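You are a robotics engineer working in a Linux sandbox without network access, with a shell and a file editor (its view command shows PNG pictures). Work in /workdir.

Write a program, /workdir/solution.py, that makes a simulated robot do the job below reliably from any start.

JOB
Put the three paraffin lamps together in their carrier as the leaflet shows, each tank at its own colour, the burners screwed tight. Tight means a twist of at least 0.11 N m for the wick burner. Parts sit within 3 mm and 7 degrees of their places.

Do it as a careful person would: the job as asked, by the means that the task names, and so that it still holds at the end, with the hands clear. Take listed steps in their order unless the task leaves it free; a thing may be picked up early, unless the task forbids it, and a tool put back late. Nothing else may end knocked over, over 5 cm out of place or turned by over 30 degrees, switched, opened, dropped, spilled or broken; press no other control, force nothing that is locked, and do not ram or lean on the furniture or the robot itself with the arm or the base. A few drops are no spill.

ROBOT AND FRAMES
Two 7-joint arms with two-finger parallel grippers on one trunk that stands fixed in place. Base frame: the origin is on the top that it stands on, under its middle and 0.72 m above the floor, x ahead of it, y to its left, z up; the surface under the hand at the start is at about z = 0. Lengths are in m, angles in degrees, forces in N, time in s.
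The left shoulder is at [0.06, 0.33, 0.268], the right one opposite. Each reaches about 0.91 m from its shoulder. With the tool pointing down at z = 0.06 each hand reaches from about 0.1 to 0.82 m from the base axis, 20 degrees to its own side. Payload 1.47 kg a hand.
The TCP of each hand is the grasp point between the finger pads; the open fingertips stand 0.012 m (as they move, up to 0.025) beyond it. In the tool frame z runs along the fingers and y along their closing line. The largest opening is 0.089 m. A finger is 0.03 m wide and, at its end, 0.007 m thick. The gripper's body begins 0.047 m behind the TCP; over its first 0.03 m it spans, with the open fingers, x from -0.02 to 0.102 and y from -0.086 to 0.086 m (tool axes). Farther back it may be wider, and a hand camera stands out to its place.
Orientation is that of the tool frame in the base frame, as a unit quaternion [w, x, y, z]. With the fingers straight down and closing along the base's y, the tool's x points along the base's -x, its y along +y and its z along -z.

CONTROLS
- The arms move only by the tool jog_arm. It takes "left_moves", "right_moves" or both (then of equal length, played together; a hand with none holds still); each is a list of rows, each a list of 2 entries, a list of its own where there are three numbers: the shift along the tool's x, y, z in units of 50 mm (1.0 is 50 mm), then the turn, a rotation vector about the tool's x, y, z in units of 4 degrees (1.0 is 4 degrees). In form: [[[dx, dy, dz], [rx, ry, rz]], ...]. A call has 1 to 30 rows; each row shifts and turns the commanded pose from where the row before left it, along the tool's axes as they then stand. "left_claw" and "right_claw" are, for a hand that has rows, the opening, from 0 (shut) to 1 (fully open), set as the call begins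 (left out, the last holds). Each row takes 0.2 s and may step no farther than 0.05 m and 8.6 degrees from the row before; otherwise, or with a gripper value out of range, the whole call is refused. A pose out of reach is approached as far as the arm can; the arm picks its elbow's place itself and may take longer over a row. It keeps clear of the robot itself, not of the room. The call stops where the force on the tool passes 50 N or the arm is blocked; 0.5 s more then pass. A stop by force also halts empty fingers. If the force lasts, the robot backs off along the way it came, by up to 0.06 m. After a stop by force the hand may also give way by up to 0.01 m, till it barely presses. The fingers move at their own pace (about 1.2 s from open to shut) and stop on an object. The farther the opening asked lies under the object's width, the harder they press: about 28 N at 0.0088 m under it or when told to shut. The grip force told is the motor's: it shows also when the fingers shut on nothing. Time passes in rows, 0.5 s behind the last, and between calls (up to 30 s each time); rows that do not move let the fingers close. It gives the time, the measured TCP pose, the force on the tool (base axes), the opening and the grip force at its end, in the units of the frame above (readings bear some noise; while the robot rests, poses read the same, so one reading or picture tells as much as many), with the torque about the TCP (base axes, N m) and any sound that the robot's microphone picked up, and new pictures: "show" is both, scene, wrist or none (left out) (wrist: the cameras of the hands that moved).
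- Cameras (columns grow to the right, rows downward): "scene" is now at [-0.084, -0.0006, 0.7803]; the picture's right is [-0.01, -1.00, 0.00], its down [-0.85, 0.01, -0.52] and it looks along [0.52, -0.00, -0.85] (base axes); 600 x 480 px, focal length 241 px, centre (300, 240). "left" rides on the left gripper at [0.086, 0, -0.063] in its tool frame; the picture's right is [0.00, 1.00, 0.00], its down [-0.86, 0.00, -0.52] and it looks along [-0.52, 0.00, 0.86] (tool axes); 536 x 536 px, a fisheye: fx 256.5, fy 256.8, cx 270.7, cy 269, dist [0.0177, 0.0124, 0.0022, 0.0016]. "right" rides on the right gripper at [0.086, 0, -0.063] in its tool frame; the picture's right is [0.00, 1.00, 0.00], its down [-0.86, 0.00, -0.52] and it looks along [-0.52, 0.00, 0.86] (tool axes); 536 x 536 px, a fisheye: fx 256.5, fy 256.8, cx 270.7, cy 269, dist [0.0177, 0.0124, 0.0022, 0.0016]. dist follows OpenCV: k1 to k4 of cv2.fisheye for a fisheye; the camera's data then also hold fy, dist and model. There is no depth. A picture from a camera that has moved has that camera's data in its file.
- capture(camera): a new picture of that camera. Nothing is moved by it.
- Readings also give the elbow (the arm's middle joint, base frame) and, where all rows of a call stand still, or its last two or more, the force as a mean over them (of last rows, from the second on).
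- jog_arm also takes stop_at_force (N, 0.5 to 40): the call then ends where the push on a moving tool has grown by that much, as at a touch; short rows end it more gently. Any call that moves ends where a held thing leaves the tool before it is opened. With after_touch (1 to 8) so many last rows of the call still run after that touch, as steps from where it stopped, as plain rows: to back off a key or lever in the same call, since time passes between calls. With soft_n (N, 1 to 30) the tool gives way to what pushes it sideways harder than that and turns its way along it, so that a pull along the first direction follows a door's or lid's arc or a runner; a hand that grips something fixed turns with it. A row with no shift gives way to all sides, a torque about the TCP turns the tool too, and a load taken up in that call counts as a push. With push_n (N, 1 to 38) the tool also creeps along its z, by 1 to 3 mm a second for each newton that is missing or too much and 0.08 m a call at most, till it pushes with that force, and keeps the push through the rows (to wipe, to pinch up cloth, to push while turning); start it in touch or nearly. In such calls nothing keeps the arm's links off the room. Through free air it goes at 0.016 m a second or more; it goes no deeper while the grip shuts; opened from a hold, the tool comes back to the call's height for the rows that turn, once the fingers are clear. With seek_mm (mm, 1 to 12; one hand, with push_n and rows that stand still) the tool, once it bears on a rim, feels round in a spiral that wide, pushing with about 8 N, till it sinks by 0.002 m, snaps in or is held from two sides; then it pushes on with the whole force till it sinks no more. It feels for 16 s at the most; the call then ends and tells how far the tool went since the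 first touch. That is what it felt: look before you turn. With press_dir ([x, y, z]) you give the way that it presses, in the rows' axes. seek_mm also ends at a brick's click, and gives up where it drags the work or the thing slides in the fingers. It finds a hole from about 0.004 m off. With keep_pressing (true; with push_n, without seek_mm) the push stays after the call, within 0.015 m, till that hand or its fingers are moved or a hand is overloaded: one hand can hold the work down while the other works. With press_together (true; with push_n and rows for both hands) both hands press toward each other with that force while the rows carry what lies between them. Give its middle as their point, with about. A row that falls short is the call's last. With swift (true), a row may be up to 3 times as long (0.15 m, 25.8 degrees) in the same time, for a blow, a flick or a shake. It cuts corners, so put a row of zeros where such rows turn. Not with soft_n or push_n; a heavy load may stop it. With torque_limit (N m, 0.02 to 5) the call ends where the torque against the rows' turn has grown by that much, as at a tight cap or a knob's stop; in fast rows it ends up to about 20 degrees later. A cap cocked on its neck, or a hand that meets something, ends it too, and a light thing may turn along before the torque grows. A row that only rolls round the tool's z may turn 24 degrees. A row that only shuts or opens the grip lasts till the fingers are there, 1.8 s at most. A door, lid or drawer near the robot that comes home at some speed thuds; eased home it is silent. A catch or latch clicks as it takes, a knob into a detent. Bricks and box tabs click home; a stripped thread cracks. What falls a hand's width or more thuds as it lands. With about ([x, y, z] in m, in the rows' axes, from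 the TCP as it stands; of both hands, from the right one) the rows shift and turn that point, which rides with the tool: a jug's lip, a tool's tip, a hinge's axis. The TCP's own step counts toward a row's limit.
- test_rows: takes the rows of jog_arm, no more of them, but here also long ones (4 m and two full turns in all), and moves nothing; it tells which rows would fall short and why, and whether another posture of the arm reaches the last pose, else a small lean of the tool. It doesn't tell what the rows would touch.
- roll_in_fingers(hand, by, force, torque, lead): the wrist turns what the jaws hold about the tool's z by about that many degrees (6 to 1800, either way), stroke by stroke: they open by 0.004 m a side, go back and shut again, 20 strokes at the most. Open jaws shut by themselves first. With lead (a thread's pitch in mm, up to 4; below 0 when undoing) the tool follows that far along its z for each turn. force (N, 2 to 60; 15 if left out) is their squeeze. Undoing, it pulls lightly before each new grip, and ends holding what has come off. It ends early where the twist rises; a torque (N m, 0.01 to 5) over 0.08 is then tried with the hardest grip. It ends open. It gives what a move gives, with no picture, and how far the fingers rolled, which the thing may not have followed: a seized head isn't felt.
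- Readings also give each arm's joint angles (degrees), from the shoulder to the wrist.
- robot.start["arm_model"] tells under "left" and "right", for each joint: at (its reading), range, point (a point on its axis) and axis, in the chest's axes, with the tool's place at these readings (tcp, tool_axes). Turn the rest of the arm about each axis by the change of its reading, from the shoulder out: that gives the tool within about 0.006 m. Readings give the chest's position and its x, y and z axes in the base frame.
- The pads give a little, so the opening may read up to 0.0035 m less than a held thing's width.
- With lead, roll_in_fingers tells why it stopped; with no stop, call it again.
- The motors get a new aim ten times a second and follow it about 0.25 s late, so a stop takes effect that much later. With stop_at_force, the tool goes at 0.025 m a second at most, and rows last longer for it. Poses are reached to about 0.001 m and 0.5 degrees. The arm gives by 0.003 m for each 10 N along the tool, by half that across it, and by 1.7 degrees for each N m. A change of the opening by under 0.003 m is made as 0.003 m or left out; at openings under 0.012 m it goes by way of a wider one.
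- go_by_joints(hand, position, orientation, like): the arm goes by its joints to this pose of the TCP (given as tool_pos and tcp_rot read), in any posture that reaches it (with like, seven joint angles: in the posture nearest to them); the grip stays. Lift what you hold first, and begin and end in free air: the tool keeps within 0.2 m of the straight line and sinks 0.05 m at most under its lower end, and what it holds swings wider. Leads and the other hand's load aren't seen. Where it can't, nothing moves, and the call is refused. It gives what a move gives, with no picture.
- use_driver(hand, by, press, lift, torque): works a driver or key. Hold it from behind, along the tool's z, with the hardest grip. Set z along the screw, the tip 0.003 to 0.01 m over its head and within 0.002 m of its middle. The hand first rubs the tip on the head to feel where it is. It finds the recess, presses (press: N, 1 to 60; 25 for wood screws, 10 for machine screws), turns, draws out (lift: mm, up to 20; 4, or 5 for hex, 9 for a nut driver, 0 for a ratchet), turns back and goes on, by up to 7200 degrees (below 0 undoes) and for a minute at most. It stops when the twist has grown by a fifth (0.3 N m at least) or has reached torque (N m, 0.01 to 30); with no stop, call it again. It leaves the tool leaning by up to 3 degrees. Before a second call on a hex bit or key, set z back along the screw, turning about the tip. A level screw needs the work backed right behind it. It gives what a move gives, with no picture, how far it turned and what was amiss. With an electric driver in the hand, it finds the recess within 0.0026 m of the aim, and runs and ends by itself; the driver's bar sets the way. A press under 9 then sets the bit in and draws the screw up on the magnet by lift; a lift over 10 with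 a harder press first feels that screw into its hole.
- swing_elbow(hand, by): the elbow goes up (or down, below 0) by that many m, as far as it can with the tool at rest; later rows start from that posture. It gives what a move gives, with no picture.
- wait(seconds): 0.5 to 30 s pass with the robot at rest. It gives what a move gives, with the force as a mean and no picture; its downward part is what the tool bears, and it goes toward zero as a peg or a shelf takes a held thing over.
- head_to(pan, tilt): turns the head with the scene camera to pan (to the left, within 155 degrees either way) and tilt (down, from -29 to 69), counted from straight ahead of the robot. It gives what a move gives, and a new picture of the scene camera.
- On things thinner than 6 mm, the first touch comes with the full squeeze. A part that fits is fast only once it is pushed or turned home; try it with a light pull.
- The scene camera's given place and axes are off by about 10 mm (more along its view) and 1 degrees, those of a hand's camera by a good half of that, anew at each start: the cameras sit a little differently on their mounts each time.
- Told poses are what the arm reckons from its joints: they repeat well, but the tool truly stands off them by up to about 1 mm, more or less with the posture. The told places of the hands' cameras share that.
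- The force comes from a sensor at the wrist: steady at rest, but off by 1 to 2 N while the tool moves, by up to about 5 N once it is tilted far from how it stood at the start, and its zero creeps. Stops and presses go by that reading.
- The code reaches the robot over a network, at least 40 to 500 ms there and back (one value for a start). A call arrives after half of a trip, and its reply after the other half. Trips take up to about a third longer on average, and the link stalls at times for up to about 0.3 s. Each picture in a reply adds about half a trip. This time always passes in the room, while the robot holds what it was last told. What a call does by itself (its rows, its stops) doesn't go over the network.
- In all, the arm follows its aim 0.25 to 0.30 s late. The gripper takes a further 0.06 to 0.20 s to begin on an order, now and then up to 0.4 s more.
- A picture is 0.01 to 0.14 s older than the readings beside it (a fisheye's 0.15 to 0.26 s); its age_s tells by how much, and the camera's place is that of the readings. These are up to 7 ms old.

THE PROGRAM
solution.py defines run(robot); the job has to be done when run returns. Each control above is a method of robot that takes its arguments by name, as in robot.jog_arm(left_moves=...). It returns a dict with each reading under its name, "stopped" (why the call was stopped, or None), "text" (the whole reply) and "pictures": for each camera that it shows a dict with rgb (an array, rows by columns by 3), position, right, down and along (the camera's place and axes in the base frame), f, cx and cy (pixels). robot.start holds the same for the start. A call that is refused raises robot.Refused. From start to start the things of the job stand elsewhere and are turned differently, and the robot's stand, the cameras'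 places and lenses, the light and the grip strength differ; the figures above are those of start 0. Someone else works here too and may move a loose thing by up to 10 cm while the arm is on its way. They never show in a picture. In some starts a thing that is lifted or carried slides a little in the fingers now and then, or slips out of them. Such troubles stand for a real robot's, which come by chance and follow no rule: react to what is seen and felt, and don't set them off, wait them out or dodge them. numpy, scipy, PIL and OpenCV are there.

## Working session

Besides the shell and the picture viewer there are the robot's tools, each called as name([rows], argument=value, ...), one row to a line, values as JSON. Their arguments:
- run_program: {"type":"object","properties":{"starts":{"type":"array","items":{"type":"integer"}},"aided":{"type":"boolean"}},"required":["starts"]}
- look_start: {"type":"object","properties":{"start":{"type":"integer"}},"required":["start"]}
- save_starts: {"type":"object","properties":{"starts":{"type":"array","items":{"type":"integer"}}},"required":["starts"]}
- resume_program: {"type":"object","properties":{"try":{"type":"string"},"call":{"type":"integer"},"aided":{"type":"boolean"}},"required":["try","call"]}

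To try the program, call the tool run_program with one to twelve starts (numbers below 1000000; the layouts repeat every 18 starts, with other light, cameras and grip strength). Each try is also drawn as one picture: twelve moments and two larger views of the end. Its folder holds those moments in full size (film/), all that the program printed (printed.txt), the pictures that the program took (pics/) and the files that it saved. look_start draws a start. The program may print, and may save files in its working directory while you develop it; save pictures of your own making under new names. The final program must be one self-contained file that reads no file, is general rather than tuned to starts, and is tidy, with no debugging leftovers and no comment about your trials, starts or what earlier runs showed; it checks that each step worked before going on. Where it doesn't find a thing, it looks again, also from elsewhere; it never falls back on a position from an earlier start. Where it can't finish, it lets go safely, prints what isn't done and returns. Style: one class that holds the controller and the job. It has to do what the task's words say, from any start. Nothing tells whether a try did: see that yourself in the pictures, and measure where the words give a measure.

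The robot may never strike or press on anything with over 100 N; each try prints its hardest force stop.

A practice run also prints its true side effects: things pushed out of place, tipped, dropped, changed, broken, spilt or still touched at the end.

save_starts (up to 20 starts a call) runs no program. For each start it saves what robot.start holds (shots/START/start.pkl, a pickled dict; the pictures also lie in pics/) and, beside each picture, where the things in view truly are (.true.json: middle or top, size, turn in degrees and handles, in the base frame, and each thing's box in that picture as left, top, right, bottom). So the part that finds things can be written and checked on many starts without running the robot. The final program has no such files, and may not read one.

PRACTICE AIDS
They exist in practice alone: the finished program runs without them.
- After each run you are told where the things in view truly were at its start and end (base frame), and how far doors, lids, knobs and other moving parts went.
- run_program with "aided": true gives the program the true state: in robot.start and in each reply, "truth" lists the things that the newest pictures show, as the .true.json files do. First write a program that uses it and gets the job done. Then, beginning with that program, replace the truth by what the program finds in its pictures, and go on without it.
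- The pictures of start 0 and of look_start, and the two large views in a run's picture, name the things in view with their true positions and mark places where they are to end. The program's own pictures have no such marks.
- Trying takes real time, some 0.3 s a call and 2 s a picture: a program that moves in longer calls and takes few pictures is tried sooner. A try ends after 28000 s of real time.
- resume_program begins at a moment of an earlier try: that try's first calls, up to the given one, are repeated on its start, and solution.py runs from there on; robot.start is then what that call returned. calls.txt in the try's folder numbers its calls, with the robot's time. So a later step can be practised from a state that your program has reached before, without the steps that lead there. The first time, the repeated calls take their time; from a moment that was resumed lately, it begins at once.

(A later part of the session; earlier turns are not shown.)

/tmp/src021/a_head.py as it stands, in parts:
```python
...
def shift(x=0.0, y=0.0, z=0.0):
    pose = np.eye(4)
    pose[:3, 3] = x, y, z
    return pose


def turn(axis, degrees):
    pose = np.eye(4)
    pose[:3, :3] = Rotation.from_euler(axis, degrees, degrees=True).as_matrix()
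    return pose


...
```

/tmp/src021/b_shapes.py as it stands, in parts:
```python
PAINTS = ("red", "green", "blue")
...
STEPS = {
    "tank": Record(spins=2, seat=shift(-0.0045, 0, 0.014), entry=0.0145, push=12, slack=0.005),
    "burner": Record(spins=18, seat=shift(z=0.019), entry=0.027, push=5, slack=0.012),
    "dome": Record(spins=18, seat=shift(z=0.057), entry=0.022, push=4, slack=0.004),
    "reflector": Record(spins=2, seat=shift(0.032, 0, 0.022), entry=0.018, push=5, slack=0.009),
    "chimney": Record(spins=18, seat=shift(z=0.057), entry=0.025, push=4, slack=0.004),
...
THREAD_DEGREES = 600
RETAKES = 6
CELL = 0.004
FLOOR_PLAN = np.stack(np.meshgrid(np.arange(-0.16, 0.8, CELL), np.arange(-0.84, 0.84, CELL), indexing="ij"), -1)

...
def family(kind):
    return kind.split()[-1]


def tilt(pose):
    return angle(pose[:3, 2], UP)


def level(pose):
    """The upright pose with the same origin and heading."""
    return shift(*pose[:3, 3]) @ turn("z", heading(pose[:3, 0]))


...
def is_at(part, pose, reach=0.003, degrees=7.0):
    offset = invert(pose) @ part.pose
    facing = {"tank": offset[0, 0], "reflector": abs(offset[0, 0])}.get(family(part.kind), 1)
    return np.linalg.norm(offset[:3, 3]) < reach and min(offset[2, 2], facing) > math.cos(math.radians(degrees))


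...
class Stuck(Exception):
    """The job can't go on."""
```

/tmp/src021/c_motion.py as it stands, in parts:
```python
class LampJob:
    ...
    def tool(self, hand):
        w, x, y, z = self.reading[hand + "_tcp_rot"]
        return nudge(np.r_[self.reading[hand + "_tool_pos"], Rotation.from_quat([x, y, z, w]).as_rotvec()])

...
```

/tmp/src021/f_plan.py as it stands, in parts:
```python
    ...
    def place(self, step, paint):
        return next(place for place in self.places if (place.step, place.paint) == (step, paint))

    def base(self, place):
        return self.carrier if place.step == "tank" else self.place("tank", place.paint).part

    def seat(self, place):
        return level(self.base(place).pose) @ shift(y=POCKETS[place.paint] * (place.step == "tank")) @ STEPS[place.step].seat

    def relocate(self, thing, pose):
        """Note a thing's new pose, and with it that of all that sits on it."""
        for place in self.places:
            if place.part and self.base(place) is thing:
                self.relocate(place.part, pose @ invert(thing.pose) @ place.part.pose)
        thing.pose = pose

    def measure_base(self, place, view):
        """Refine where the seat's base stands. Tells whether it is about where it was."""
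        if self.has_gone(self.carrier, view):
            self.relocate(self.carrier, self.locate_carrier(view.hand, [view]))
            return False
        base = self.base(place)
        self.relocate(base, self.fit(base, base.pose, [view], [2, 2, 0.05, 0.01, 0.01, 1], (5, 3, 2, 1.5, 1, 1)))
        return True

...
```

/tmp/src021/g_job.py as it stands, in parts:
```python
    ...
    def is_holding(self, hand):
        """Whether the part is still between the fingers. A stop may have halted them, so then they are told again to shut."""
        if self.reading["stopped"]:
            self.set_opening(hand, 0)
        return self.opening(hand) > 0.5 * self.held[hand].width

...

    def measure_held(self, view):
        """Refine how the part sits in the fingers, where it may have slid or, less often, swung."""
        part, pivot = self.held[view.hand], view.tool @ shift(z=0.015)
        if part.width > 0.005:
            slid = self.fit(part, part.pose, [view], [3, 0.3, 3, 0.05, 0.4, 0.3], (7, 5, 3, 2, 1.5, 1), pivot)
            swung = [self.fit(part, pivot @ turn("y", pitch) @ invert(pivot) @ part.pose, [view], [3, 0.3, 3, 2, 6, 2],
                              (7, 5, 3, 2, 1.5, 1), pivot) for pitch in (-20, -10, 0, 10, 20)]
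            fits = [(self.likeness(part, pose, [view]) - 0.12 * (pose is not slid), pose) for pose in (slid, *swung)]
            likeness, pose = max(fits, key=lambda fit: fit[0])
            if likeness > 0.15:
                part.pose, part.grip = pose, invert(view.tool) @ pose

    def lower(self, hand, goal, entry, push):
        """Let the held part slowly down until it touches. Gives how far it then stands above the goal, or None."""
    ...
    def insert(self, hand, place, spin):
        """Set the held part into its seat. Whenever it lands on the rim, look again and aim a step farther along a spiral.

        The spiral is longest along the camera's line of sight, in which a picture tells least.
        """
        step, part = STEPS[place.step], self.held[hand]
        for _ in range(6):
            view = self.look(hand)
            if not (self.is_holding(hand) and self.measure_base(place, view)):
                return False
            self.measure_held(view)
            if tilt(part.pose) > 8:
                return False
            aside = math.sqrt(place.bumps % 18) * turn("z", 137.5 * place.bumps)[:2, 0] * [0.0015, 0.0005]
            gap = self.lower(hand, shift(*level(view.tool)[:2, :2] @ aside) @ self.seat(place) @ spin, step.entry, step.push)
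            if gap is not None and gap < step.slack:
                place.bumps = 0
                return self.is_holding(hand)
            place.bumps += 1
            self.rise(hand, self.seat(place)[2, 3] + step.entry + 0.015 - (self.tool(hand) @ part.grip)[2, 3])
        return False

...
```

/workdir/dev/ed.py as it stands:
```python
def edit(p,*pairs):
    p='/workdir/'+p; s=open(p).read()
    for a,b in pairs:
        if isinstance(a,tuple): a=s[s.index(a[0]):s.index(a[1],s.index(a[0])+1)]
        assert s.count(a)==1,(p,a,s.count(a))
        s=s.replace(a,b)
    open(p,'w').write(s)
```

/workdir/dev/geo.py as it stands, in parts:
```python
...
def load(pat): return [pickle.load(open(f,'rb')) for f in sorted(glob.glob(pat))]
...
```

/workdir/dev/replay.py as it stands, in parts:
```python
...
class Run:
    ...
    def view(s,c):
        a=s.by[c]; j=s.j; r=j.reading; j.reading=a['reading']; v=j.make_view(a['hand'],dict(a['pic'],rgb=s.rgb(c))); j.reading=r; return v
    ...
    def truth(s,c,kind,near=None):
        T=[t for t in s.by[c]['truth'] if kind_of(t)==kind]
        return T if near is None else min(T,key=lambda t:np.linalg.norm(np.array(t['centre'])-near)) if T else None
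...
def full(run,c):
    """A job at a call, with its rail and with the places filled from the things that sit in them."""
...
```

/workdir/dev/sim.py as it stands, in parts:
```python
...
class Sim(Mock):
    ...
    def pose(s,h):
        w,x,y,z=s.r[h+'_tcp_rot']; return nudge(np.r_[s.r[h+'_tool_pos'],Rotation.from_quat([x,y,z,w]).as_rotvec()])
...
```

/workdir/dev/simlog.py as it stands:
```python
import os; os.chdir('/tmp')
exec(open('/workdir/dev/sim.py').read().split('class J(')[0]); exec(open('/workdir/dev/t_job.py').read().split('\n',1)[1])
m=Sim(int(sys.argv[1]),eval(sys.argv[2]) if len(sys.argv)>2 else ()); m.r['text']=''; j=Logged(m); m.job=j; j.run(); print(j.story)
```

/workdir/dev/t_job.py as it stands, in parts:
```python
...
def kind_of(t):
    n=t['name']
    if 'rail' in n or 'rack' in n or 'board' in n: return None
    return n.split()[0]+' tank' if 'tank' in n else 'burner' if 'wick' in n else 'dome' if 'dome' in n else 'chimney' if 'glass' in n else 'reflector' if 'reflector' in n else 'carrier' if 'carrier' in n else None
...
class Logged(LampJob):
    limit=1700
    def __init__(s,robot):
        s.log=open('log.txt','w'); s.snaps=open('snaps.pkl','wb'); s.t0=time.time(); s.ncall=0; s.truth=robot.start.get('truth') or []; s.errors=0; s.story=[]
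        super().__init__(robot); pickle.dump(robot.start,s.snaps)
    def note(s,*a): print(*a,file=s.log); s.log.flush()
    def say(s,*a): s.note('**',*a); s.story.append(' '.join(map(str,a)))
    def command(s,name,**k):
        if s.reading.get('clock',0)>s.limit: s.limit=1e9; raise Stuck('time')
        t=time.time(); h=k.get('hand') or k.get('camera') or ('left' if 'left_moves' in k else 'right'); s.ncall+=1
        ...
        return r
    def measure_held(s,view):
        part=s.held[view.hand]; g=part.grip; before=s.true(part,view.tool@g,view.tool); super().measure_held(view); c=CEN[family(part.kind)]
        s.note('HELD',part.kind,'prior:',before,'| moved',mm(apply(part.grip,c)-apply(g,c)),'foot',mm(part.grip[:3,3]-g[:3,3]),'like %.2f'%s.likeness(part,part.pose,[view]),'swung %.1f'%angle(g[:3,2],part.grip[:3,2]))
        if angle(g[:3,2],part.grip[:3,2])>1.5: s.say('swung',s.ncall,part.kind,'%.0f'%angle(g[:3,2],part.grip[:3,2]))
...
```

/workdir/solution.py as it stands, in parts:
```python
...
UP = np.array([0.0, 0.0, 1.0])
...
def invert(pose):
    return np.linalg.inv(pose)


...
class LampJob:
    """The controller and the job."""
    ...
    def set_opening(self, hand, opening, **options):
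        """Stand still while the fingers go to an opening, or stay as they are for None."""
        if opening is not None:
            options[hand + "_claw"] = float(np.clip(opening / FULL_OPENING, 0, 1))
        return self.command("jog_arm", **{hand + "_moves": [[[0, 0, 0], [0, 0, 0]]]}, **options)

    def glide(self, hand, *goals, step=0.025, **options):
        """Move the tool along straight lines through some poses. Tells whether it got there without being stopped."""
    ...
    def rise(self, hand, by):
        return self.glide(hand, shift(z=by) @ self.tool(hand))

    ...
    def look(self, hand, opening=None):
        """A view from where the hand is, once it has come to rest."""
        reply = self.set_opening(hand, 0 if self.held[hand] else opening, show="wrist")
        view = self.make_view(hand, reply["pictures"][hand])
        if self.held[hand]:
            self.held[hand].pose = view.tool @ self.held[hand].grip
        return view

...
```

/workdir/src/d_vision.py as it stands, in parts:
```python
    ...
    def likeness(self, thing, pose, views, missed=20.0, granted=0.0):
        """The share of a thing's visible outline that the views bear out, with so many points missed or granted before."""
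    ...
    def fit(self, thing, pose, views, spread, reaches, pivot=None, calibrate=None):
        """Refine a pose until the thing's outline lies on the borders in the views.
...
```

View /workdir/view/a.png

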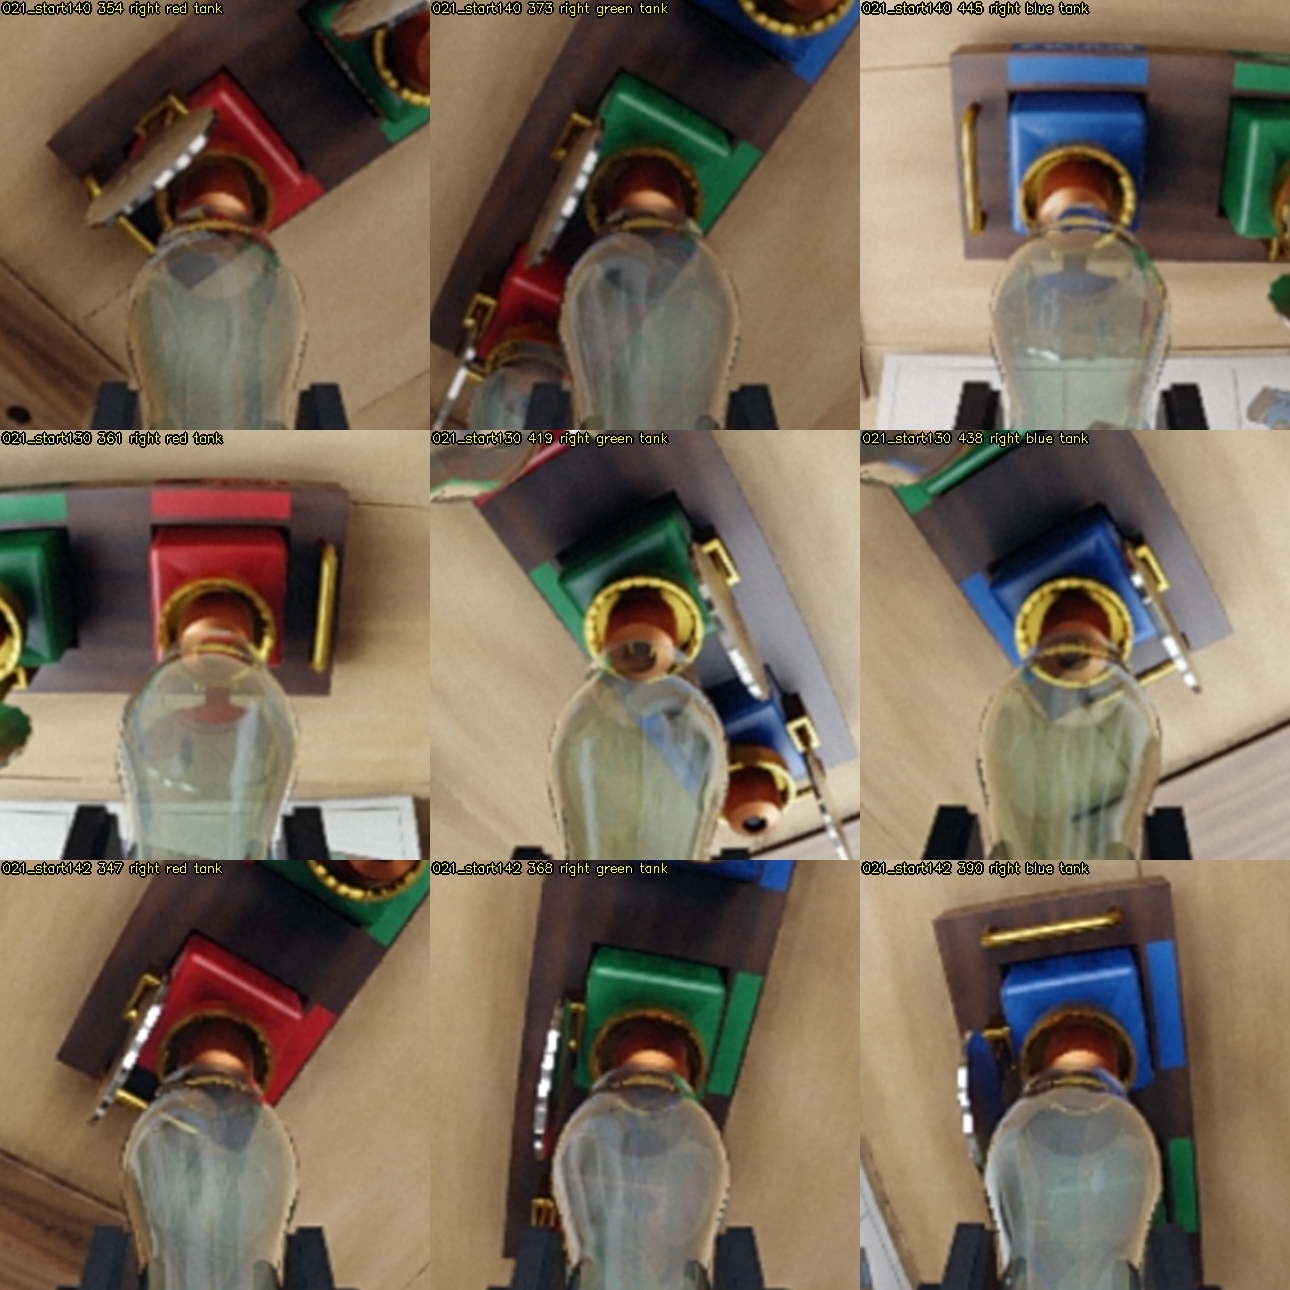

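```bash
cd /workdir; export OMP_NUM_THREADS=1 OPENBLAS_NUM_THREADS=1; cat > /tmp/v2.py <<'E'
exec(open('/workdir/dev/replay.py').read())
rows=[]
names=[d.split('/')[-1] for d in sorted(glob.glob('/workdir/runs/02[01]_start*'))][int(sys.argv[1])::2]
for name in names:
    R=Run(name); last=-99
    for a in R.snaps:
        if 'insert' in a['stack'] and a['held'][a['hand']] and a['things'][a['held'][a['hand']][0]]['kind'] in('chimney','dome'):
            first=a['call']-last>8; last=a['call']
            j=full(R,a['call']); v=R.view(a['call']); part=j.held[a['hand']]; part.pose=v.tool@part.grip
            near=lambda k:min((t for t in j.things if family(t.kind)==k and t is not part),key=lambda t:np.linalg.norm(t.pose[:2,3]-part.pose[:2,3]))
            tank,burner=near('tank'),near('burner'); F=level(v.tool@turn('y',180))[:2,:2]
            tb=R.truth(a['call'],'burner',burner.pose[:3,3]); 
            if tb is None: continue
            tb=np.array(tb['centre'][:2]); o=dict(name=name,call=a['call'],kind=part.kind,first=first,F=F,true=tb,prior=tank.pose[:2,3].copy())
            o['tank']=j.fit(tank,tank.pose,[v],[2,2,0.05,0.01,0.01,1],(5,3,2,1.5,1,1))[:2,3]
            b0=level(tank.pose)@STEPS['burner'].seat; burner.pose=b0
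            p=j.fit(burner,b0,[v],[2,2,0.05,0.01,0.01,0.01],(5,3,2,1.5,1,1)); o['burner']=p[:2,3]; o['blike']=j.likeness(burner,p,[v],missed=0)
            p2=j.fit(burner,p,[v],[2,2,0.05,0.01,0.01,0.01],(5,3,2,1.5,1,1)); o['creep']=(p2-p)[:2,3]
            if part.kind=='chimney':
                dome=near('dome'); d0=shift(*p[:2,3]-b0[:2,3])@level(tank.pose)@STEPS['dome'].seat; dome.pose=d0
                p=j.fit(dome,d0,[v],[1,1,0.05,0.01,0.01,0.01],(3,2,1.5,1,1)); o['dome']=p[:2,3]; o['dlike']=j.likeness(dome,p,[v],missed=0)
                td=R.truth(a['call'],'dome',d0[:3,3]); o['tdome']=np.array(td['centre'][:2])
            rows.append(o)
pickle.dump(rows,open('/tmp/v2_%s.pkl'%sys.argv[1],'wb'))
E
(python3 /tmp/v2.py 0 & python3 /tmp/v2.py 1; wait); cat > /tmp/v3.py <<'E'
import pickle,numpy as np
np.set_printoptions(precision=2,suppress=True)
R=pickle.load(open('/tmp/v2_0.pkl','rb'))+pickle.load(open('/tmp/v2_1.pkl','rb'))
for kind in('dome','chimney'):
  for first in (True,False):
    S=[r for r in R if r['kind']==kind and r['first']==first]; print(kind,first,len(S))
    if not S: continue
    for k,t in(('prior','true'),('tank','true'),('burner','true'),('dome','tdome'),('dome','true'),('tdome','true')):
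        if k in S[0]:
            E=np.array([(r[k]-r[t])@r['F'] for r in S])*1e3; print('  ',k,t,'mean',E.mean(0),'sd',E.std(0),'max',np.abs(E).max(0))
    E=np.array([r['creep']@r['F'] for r in S])*1e3; print('   creep',E.mean(0),E.std(0),'like',np.percentile([r['blike'] for r in S],[0,10,50]))
E
python3 /tmp/v3.py
```

```text
dome True 93
   prior true mean [-0.51 -0.26] sd [1.5  0.72] max [4.54 2.07]
   tank true mean [-1.   -0.29] sd [1.47 0.68] max [4.82 1.72]
   burner true mean [-0.22 -0.17] sd [1.35 0.59] max [4.67 1.69]
   creep [0.17 0.04] [0.34 0.21] like [0.11 0.26 0.44]
dome False 262
   prior true mean [-1.44 -0.63] sd [1.79 0.45] max [4.62 1.76]
   tank true mean [-1.73 -0.33] sd [1.76 0.67] max [4.84 1.78]
   burner true mean [-1.25 -0.42] sd [1.73 0.49] max [4.74 1.38]
   creep [0.14 0.09] [0.29 0.3 ] like [0.06 0.09 0.39]
chimney True 67
   prior true mean [-0.05  0.06] sd [1.05 0.84] max [5.97 1.94]
   tank true mean [-0.16  0.03] sd [1.04 0.77] max [5.62 2.  ]
   burner true mean [ 0.53 -0.1 ] sd [1.19 0.76] max [5.95 2.15]
   dome tdome mean [ 0.59 -0.07] sd [1.43 0.9 ] max [6.54 2.63]
   dome true mean [ 0.53 -0.11] sd [1.19 0.76] max [5.95 2.32]
   tdome true mean [-0.05 -0.04] sd [0.63 0.75] max [1.41 1.37]
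   creep [ 0.45 -0.07] [0.4  0.19] like [0.15 0.38 0.69]
chimney False 79
   prior true mean [-1.4   0.21] sd [2.36 0.76] max [6.86 1.85]
   tank true mean [-1.66  0.21] sd [2.39 0.81] max [7.3  2.18]
   burner true mean [-1.01  0.29] sd [2.5  0.78] max [6.82 2.27]
   dome tdome mean [-0.7   0.26] sd [3.13 1.09] max [9.51 4.01]
   dome true mean [-1.01  0.28] sd [2.5 0.8] max [6.82 2.45]
   tdome true mean [-0.31  0.02] sd [1.64 0.92] max [6.03 2.94]
   creep [0.39 0.07] [0.4  0.27] like [0.1  0.14 0.5 ]
```

```bash
cd /workdir; export OMP_NUM_THREADS=1 OPENBLAS_NUM_THREADS=1; cat > /tmp/p1.py <<'E'
import numpy as np
from scipy.stats import ncx2
rng=np.random.default_rng(0); N=20000
wide=rng.random(N)<0.15
B=rng.normal(size=(N,2))*np.where(wide[:,None],[2.0,1.0],[0.7,0.55])
c,w=1.1,0.48
d=np.linspace(0,15,1500); tab=ncx2.cdf((c/w)**2,2,(d/w)**2+1e-9)
def miss(a): return 1-np.interp(np.linalg.norm(B-a,axis=1),d,tab)
def score(P):
    W=np.ones(N); out=[]
    for a in P: W=W*miss(a); out.append(W.mean())
    return 'E %.2f'%(1+sum(out))+' left '+' '.join('%d:%.3f'%(k,out[k-1]) for k in(1,2,3,4,6,9,12,18,36))
def spiral(ax,ay,mod,p=0.5): return [(n%mod)**p*np.array([ax*np.cos(np.radians(137.5*n)),ay*np.sin(np.radians(137.5*n))]) for n in range(36)]
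for ax,ay,mod,p in((1.5,.5,18,.5),(1,.5,18,.5),(.8,.5,18,.5),(.8,.45,18,.5),(.7,.45,18,.5),(.6,.4,18,.5),(.6,.4,36,.5),(.9,.55,12,.5),(.7,.45,24,.5),(.8,.5,24,.5)): print(ax,ay,mod,p,score(spiral(ax,ay,mod,p)))
G=np.stack(np.meshgrid(np.arange(-5,5.1,.25),np.arange(-3,3.1,.25)),-1).reshape(-1,2); M=np.array([miss(a) for a in G],np.float32)
W=np.ones(N,np.float32); P=[]
for n in range(36): i=(M@W).argmin(); P.append(G[i]); W*=M[i]
print('greedy',score(P)); print(np.array(P[:14]).tolist())
E
python3 /tmp/p1.py
```

```text
1.5 0.5 18 0.5 E 3.66 left 1:0.438 2:0.316 3:0.214 4:0.159 6:0.135 9:0.094 12:0.073 18:0.062 36:0.009
1 0.5 18 0.5 E 3.03 left 1:0.438 2:0.298 3:0.210 4:0.147 6:0.096 9:0.060 12:0.040 18:0.025 36:0.006
0.8 0.5 18 0.5 E 3.02 left 1:0.438 2:0.293 3:0.209 4:0.150 6:0.090 9:0.056 12:0.038 18:0.020 36:0.009
0.8 0.45 18 0.5 E 3.02 left 1:0.438 2:0.291 3:0.208 4:0.149 6:0.090 9:0.056 12:0.038 18:0.019 36:0.009
0.7 0.45 18 0.5 E 3.10 left 1:0.438 2:0.289 3:0.208 4:0.152 6:0.090 9:0.058 12:0.040 18:0.021 36:0.012
0.6 0.4 18 0.5 E 3.25 left 1:0.438 2:0.286 3:0.207 4:0.155 6:0.094 9:0.062 12:0.045 18:0.025 36:0.017
0.6 0.4 36 0.5 E 3.11 left 1:0.438 2:0.286 3:0.207 4:0.155 6:0.094 9:0.062 12:0.045 18:0.025 36:0.007
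0.9 0.55 12 0.5 E 3.13 left 1:0.438 2:0.297 3:0.212 4:0.150 6:0.093 9:0.059 12:0.041 18:0.024 36:0.013
0.7 0.45 24 0.5 E 3.03 left 1:0.438 2:0.289 3:0.208 4:0.152 6:0.090 9:0.058 12:0.040 18:0.021 36:0.011
0.8 0.5 24 0.5 E 2.99 left 1:0.438 2:0.293 3:0.209 4:0.150 6:0.090 9:0.056 12:0.038 18:0.020 36:0.008
greedy E 2.94 left 1:0.438 2:0.276 3:0.206 4:0.145 6:0.099 9:0.059 12:0.038 18:0.018 36:0.004
[[0.0, 0.0], [0.0, 0.0], [-0.75, 0.0], [1.0, 0.0], [-1.5, 0.0], [1.0, -0.5], [0.25, 1.25], [-0.5, -1.25], [2.5, 0.25], [-2.5, 0.25], [-1.0, 1.25], [1.5, -1.0], [-2.5, -1.0], [1.5, 1.25]]
```

```bash
cd /workdir; export OMP_NUM_THREADS=1 OPENBLAS_NUM_THREADS=1; python3 - <<'E'
exec(open('dev/ed.py').read())
edit('src/f_plan.py',('''        """Refine where the seat's base stands. Tells whether it is about where it was."""
''','''        """Refine where the seat's base stands. Tells whether it is about where it was.

        Between tries only a clear change counts, since the same view again and again would add up its error.
        """
'''),('''        self.relocate(base, self.fit(base, base.pose, [view], [2, 2, 0.05, 0.01, 0.01, 1], (5, 3, 2, 1.5, 1, 1)))
''','''        pose = self.fit(base, base.pose, [view], [2, 2, 0.05, 0.01, 0.01, 1], (5, 3, 2, 1.5, 1, 1))
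        if not (place.bumps and is_at(base, pose, CLEAR_CHANGE, 1.5)):
            self.relocate(base, pose)
'''))
edit('src/b_shapes.py',('RETAKES = 6\n','RETAKES = 6\nCLEAR_CHANGE = 0.0012\n'))
edit('src/g_job.py',('''    def measure_held(self, view):
        """Refine how the part sits in the fingers, where it may have slid or, less often, swung."""''',
'''    def measure_held(self, view, again=False):
        """Refine how the part sits in the fingers, where it may have slid or swung. When done again, a clear change is needed."""'''),
('''            if likeness > 0.15:
''','''            if likeness > 0.15 and not (again and is_at(part, pose, CLEAR_CHANGE, 1.5)):
'''),('''        for _ in range(6):
            view = self.look(hand)''','''        for attempt in range(6):
            view = self.look(hand)'''),('''            self.measure_held(view)
            if tilt''','''            self.measure_held(view, attempt > 0)
            if tilt'''),('[0.0015, 0.0005]','[0.0009, 0.0005]'))
edit('dev/t_job.py',('def measure_held(s,view):','def measure_held(s,view,again=False):'),('super().measure_held(view);','super().measure_held(view,again);'),('limit=1700','limit=2400'))
E
sed -n '/^def is_at/,/^$/p' src/b_shapes.py
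cat > dev/t_seek.py <<'E'
class Exp(Logged):
    def state(s,hand,place):
        out={}
        for k in('chimney','dome','reflector',place.paint+' tank','carrier'):
            T=[t for t in s.truth if kind_of(t)==k]
            if T:
                t=min(T,key=lambda t:np.linalg.norm(t['centre'][:2]-s.seat(place)[:2,3])); out[k.split()[-1]]=(t['centre'],t['tilt'],t['yaw'])
        return out
    def insert(s,hand,place,spin):
        if place.step!='chimney': return super().insert(hand,place,spin)
        step,part=STEPS[place.step],s.held[hand]; rng=np.random.default_rng(int(s.reading['clock']*10)); L=[]
        for n in range(12):
            view=s.look(hand)
            if not (s.is_holding(hand) and s.measure_base(place,view)): break
            s.measure_held(view,n>0); place.bumps=1
            if tilt(part.pose)>8: break
            o=dict(n=n,before=s.state(hand,place),t0=s.tool(hand)); a=rng.uniform(0,6.28); o['aside']=0.0022*np.array([np.cos(a),np.sin(a)])
            goal=shift(*o['aside'])@s.seat(place)@spin; gap=LampJob.lower(s,hand,goal,step.entry,step.push); o['gaps']=[gap]; o['tools']=[s.tool(hand)]; o['goal']=goal@invert(part.grip); o['texts']=[]; o['F']=[]
            o['variant']=v='ABAD'[(n+int(s.t0))%4] if n<8 else 'ABCD'[n%4]; c0=s.reading['clock']
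            for _ in range(2):
                if gap is None or gap<step.slack: break
                down=(-UP@s.tool(hand)[:3,:3]).tolist(); still=[[0,0,0],[0,0,0]]
                if v=='A': r=s.set_opening(hand,None,push_n=4,seek_mm=3,press_dir=down)
                elif v=='B': r=s.set_opening(hand,None,push_n=8,seek_mm=5,press_dir=down)
                elif v=='C': s.glide(hand,shift(z=-gap-0.008)@s.tool(hand),step=0.0013,stop_at_force=10); r=s.reading
                else: r=s.command('jog_arm',**{hand+'_moves':[still]*20},push_n=6,soft_n=2)
                gap=(s.tool(hand)@part.grip)[2,3]-goal[2,3]; o['gaps'].append(gap); o['tools'].append(s.tool(hand)); o['texts'].append((r['stopped'],r['text'][:600])); o['F'].append(r[hand+'_contact_force'])
            o['took']=s.reading['clock']-c0
            s.look(hand); o['after']=s.state(hand,place); o['t1']=s.tool(hand)
            s.note('TRIAL',n,v,o['gaps'],o['took']); L.append(o); pickle.dump(L,open('trials.pkl','wb'))
            s.rise(hand,s.seat(place)[2,3]+step.entry+0.015-(s.tool(hand)@part.grip)[2,3])
        raise Stuck('experiment over')
    def survey(s):
        super().survey(); paint=PAINTS[int(s.robot.start['left_tool_pos'][0]*1e4)%3]
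        for p in s.places:
            if p.paint!=paint: p.done=True; p.retakes=RETAKES
def run(robot):
    j=Exp(robot)
    try: j.run()
    finally: print('real',round(time.time()-j.t0),'sim',j.reading['clock'],'calls',j.ncall,'; '.join(x for x in j.story if not x.startswith('STOPPED'))[:300])
E
cat src/[a-z]_*.py dev/t_job.py dev/t_seek.py > solution.py; python3 -c "import solution"; awk 'length>132' src/*.py; cat dev/sim.py | head -60
```

```text
def is_at(part, pose, reach=0.003, degrees=7.0):
    offset = invert(pose) @ part.pose
    facing = {"tank": offset[0, 0], "reflector": abs(offset[0, 0])}.get(family(part.kind), 1)
    return np.linalg.norm(offset[:3, 3]) < reach and min(offset[2, 2], facing) > math.cos(math.radians(degrees))

import sys; sys.path.insert(0,'/workdir/dev')
from draw import *
exec(src(),globals())
from mock import Mock
import time
CAMERA_MOUNT = np.array([[0, -0.8556, -0.5176, 0.0864], [1, 0, 0, 0], [0, -0.5176, 0.8556, -0.0632], [0, 0, 0, 1]])
RGB={'red':(170,25,30),'green':(30,130,70),'blue':(50,80,170),'brass':(205,165,40),'copper':(175,80,40),'black':(15,12,10),'white':(215,215,215),'board':(165,120,95),'rim':(200,200,200),None:(120,85,65)}
class Sim(Mock):
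    def __init__(s,n,events=()):
        super().__init__(n%18); s.events=dict(events); s.rng=np.random.default_rng(n); s.hold={h:None for h in HANDS}; s.grasps=0; s.pics=0
        s.world=[Record(**d) for d in pickle.load(open(f'/workdir/dev/world{n}.pkl','rb'))]; s.car=s.world[2]
        for t in s.world:
            if t.kind in LOOKS and tilt(t.pose)<8 and 'tank' not in t.kind: t.pose=level(t.pose)
            if t.kind=='burner' and tilt(t.pose)<8: t.pose[2,3]=0.011
        s.err={h:nudge(s.rng.normal(size=6)*[.003,.003,.003,.005,.005,.005]) for h in HANDS}; s.rays={}; s.cams=s.start['pictures']
        s.job=LampJob(s); s.start=dict(s.start,pictures={h:s.picture(h) for h in HANDS})
    def pose(s,h):
        w,x,y,z=s.r[h+'_tcp_rot']; return nudge(np.r_[s.r[h+'_tool_pos'],Rotation.from_quat([x,y,z,w]).as_rotvec()])
    def picture(s,h):
        p=dict(s.cams[h]); T=s.pose(h); told=T@CAMERA_MOUNT; C=told@s.err[h]; s.pics+=1
        if h not in s.rays:
            g=np.stack(np.meshgrid(np.arange(536.),np.arange(536.)),-1).reshape(-1,2); d=(g-[p['cx'],p['cy']])/[p['f'],p['fy']]; r=np.linalg.norm(d,axis=1); a=np.linspace(0,1.7,500)
            th=np.interp(r,a*np.polyval(np.r_[p['dist'][::-1],1],a**2),a); s.rays[h]=np.c_[unit(d)*np.sin(th)[:,None],np.cos(th)].astype(np.float32)
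        R=s.rays[h]@C[:3,:3].T; eye=C[:3,3]; z=np.where(R[:,2]<0,-eye[2]/np.minimum(R[:,2],-1e-6),9); im=np.where(z[:,None]<2,[[205,170,125]],[[70,75,60]]).astype(np.float32)
        v=Record(pose=C,lens=np.r_[p['dist'][::-1],1],focal=np.array([p['f'],p['fy']]),centre=np.array([p['cx'],p['cy']]))
        for t in sorted(s.world,key=lambda t:t.kind=='chimney'):
            if t.kind in('room','stand'): continue
            c=mesh(t.kind).corners; m=apply(t.pose,(c.min(0)+c.max(0))/2)-eye; rad=np.linalg.norm(np.ptp(c,axis=0))/2
            I=np.flatnonzero((m@m-np.maximum(R@m,0)**2<rad**2))
            for i in np.array_split(I,len(I)//8000+1):
                if not len(i): continue
                D=depths(t.kind,apply(invert(t.pose),eye),R[i]@t.pose[:3,:3]); d=D.min(1); k=D.argmin(1); ok=d<z[i]
                if t.kind=='chimney': im[i[ok]]*=[0.72,0.8,0.8]; continue
                im[i[ok]]=np.array([RGB[q.colour] for q in SHAPES[t.kind]])[k[ok]]; z[i[ok]]=d[ok]
        im=im.reshape(536,536,3).astype(np.uint8); a=np.linspace(0,6.29,40)
        for t in s.world:
            if t.kind in('chimney','reflector'):
                P=np.c_[.0136*np.cos(a),.0136*np.sin(a),0*a+.096] if t.kind=='chimney' else np.c_[0*a,.0262*np.cos(a),.0665+.0262*np.sin(a)]
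                cv2.polylines(im,[(project(v,apply(t.pose,P))*16).round().astype(np.int32)],True,(235,240,240),2,cv2.LINE_AA,4)
        for b in gripper_balls(s.r[h+'_gripper_width'])[:]:
            q=apply(T,b[:3]); d=np.linalg.norm(q-eye)
            if d>1.6*b[3]: cv2.circle(im,tuple(project(v,q).round().astype(int).tolist()),int(b[3]/d*256),(20,20,22),-1)
        im=(cv2.GaussianBlur(im,(0,0),0.7)+s.rng.normal(size=im.shape)*2).clip(0,255).astype(np.uint8); s.last=im
        p.update(rgb=im,position=told[:3,3].tolist(),right=told[:3,0].tolist(),down=told[:3,1].tolist(),along=told[:3,2].tolist()); return p
    def seats(s,kind):
        st=STEPS[family(kind)]
        if 'tank' in kind: return [s.car.pose@shift(y=y)@st.seat for y in POCKETS.values()]
        return [t.pose@st.seat for t in s.world if family(t.kind)=='tank' and getattr(t,'seated',0)]
    def sync(s):
        s.r['stopped']=None; s.r['pictures']={}
        for h in HANDS:
            if s.hold[h]: s.hold[h].pose=s.pose(h)@s.hold[h].grip
    def go_by_joints(s,hand,**k):
        before=s.pose(hand); super().go_by_joints(hand,**k); s.sync(); t=s.hold[hand]; e=s.events.get(s.grasps)
        if t and e in('drop','lie','slide'):
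            s.events.pop(s.grasps); print('   EVENT',e,t.kind)
            if e=='slide': t.grip=shift(z=0.004)@t.grip; s.sync()
            else:
                s.drop(t,blend(before,s.pose(hand),0.4)[:2,3],e=='lie'); s.hold[hand]=None; s.r[hand+'_gripper_width']=0.0; s.r['stopped']='the thing left the fingers'
        if not t and e=='move':
```

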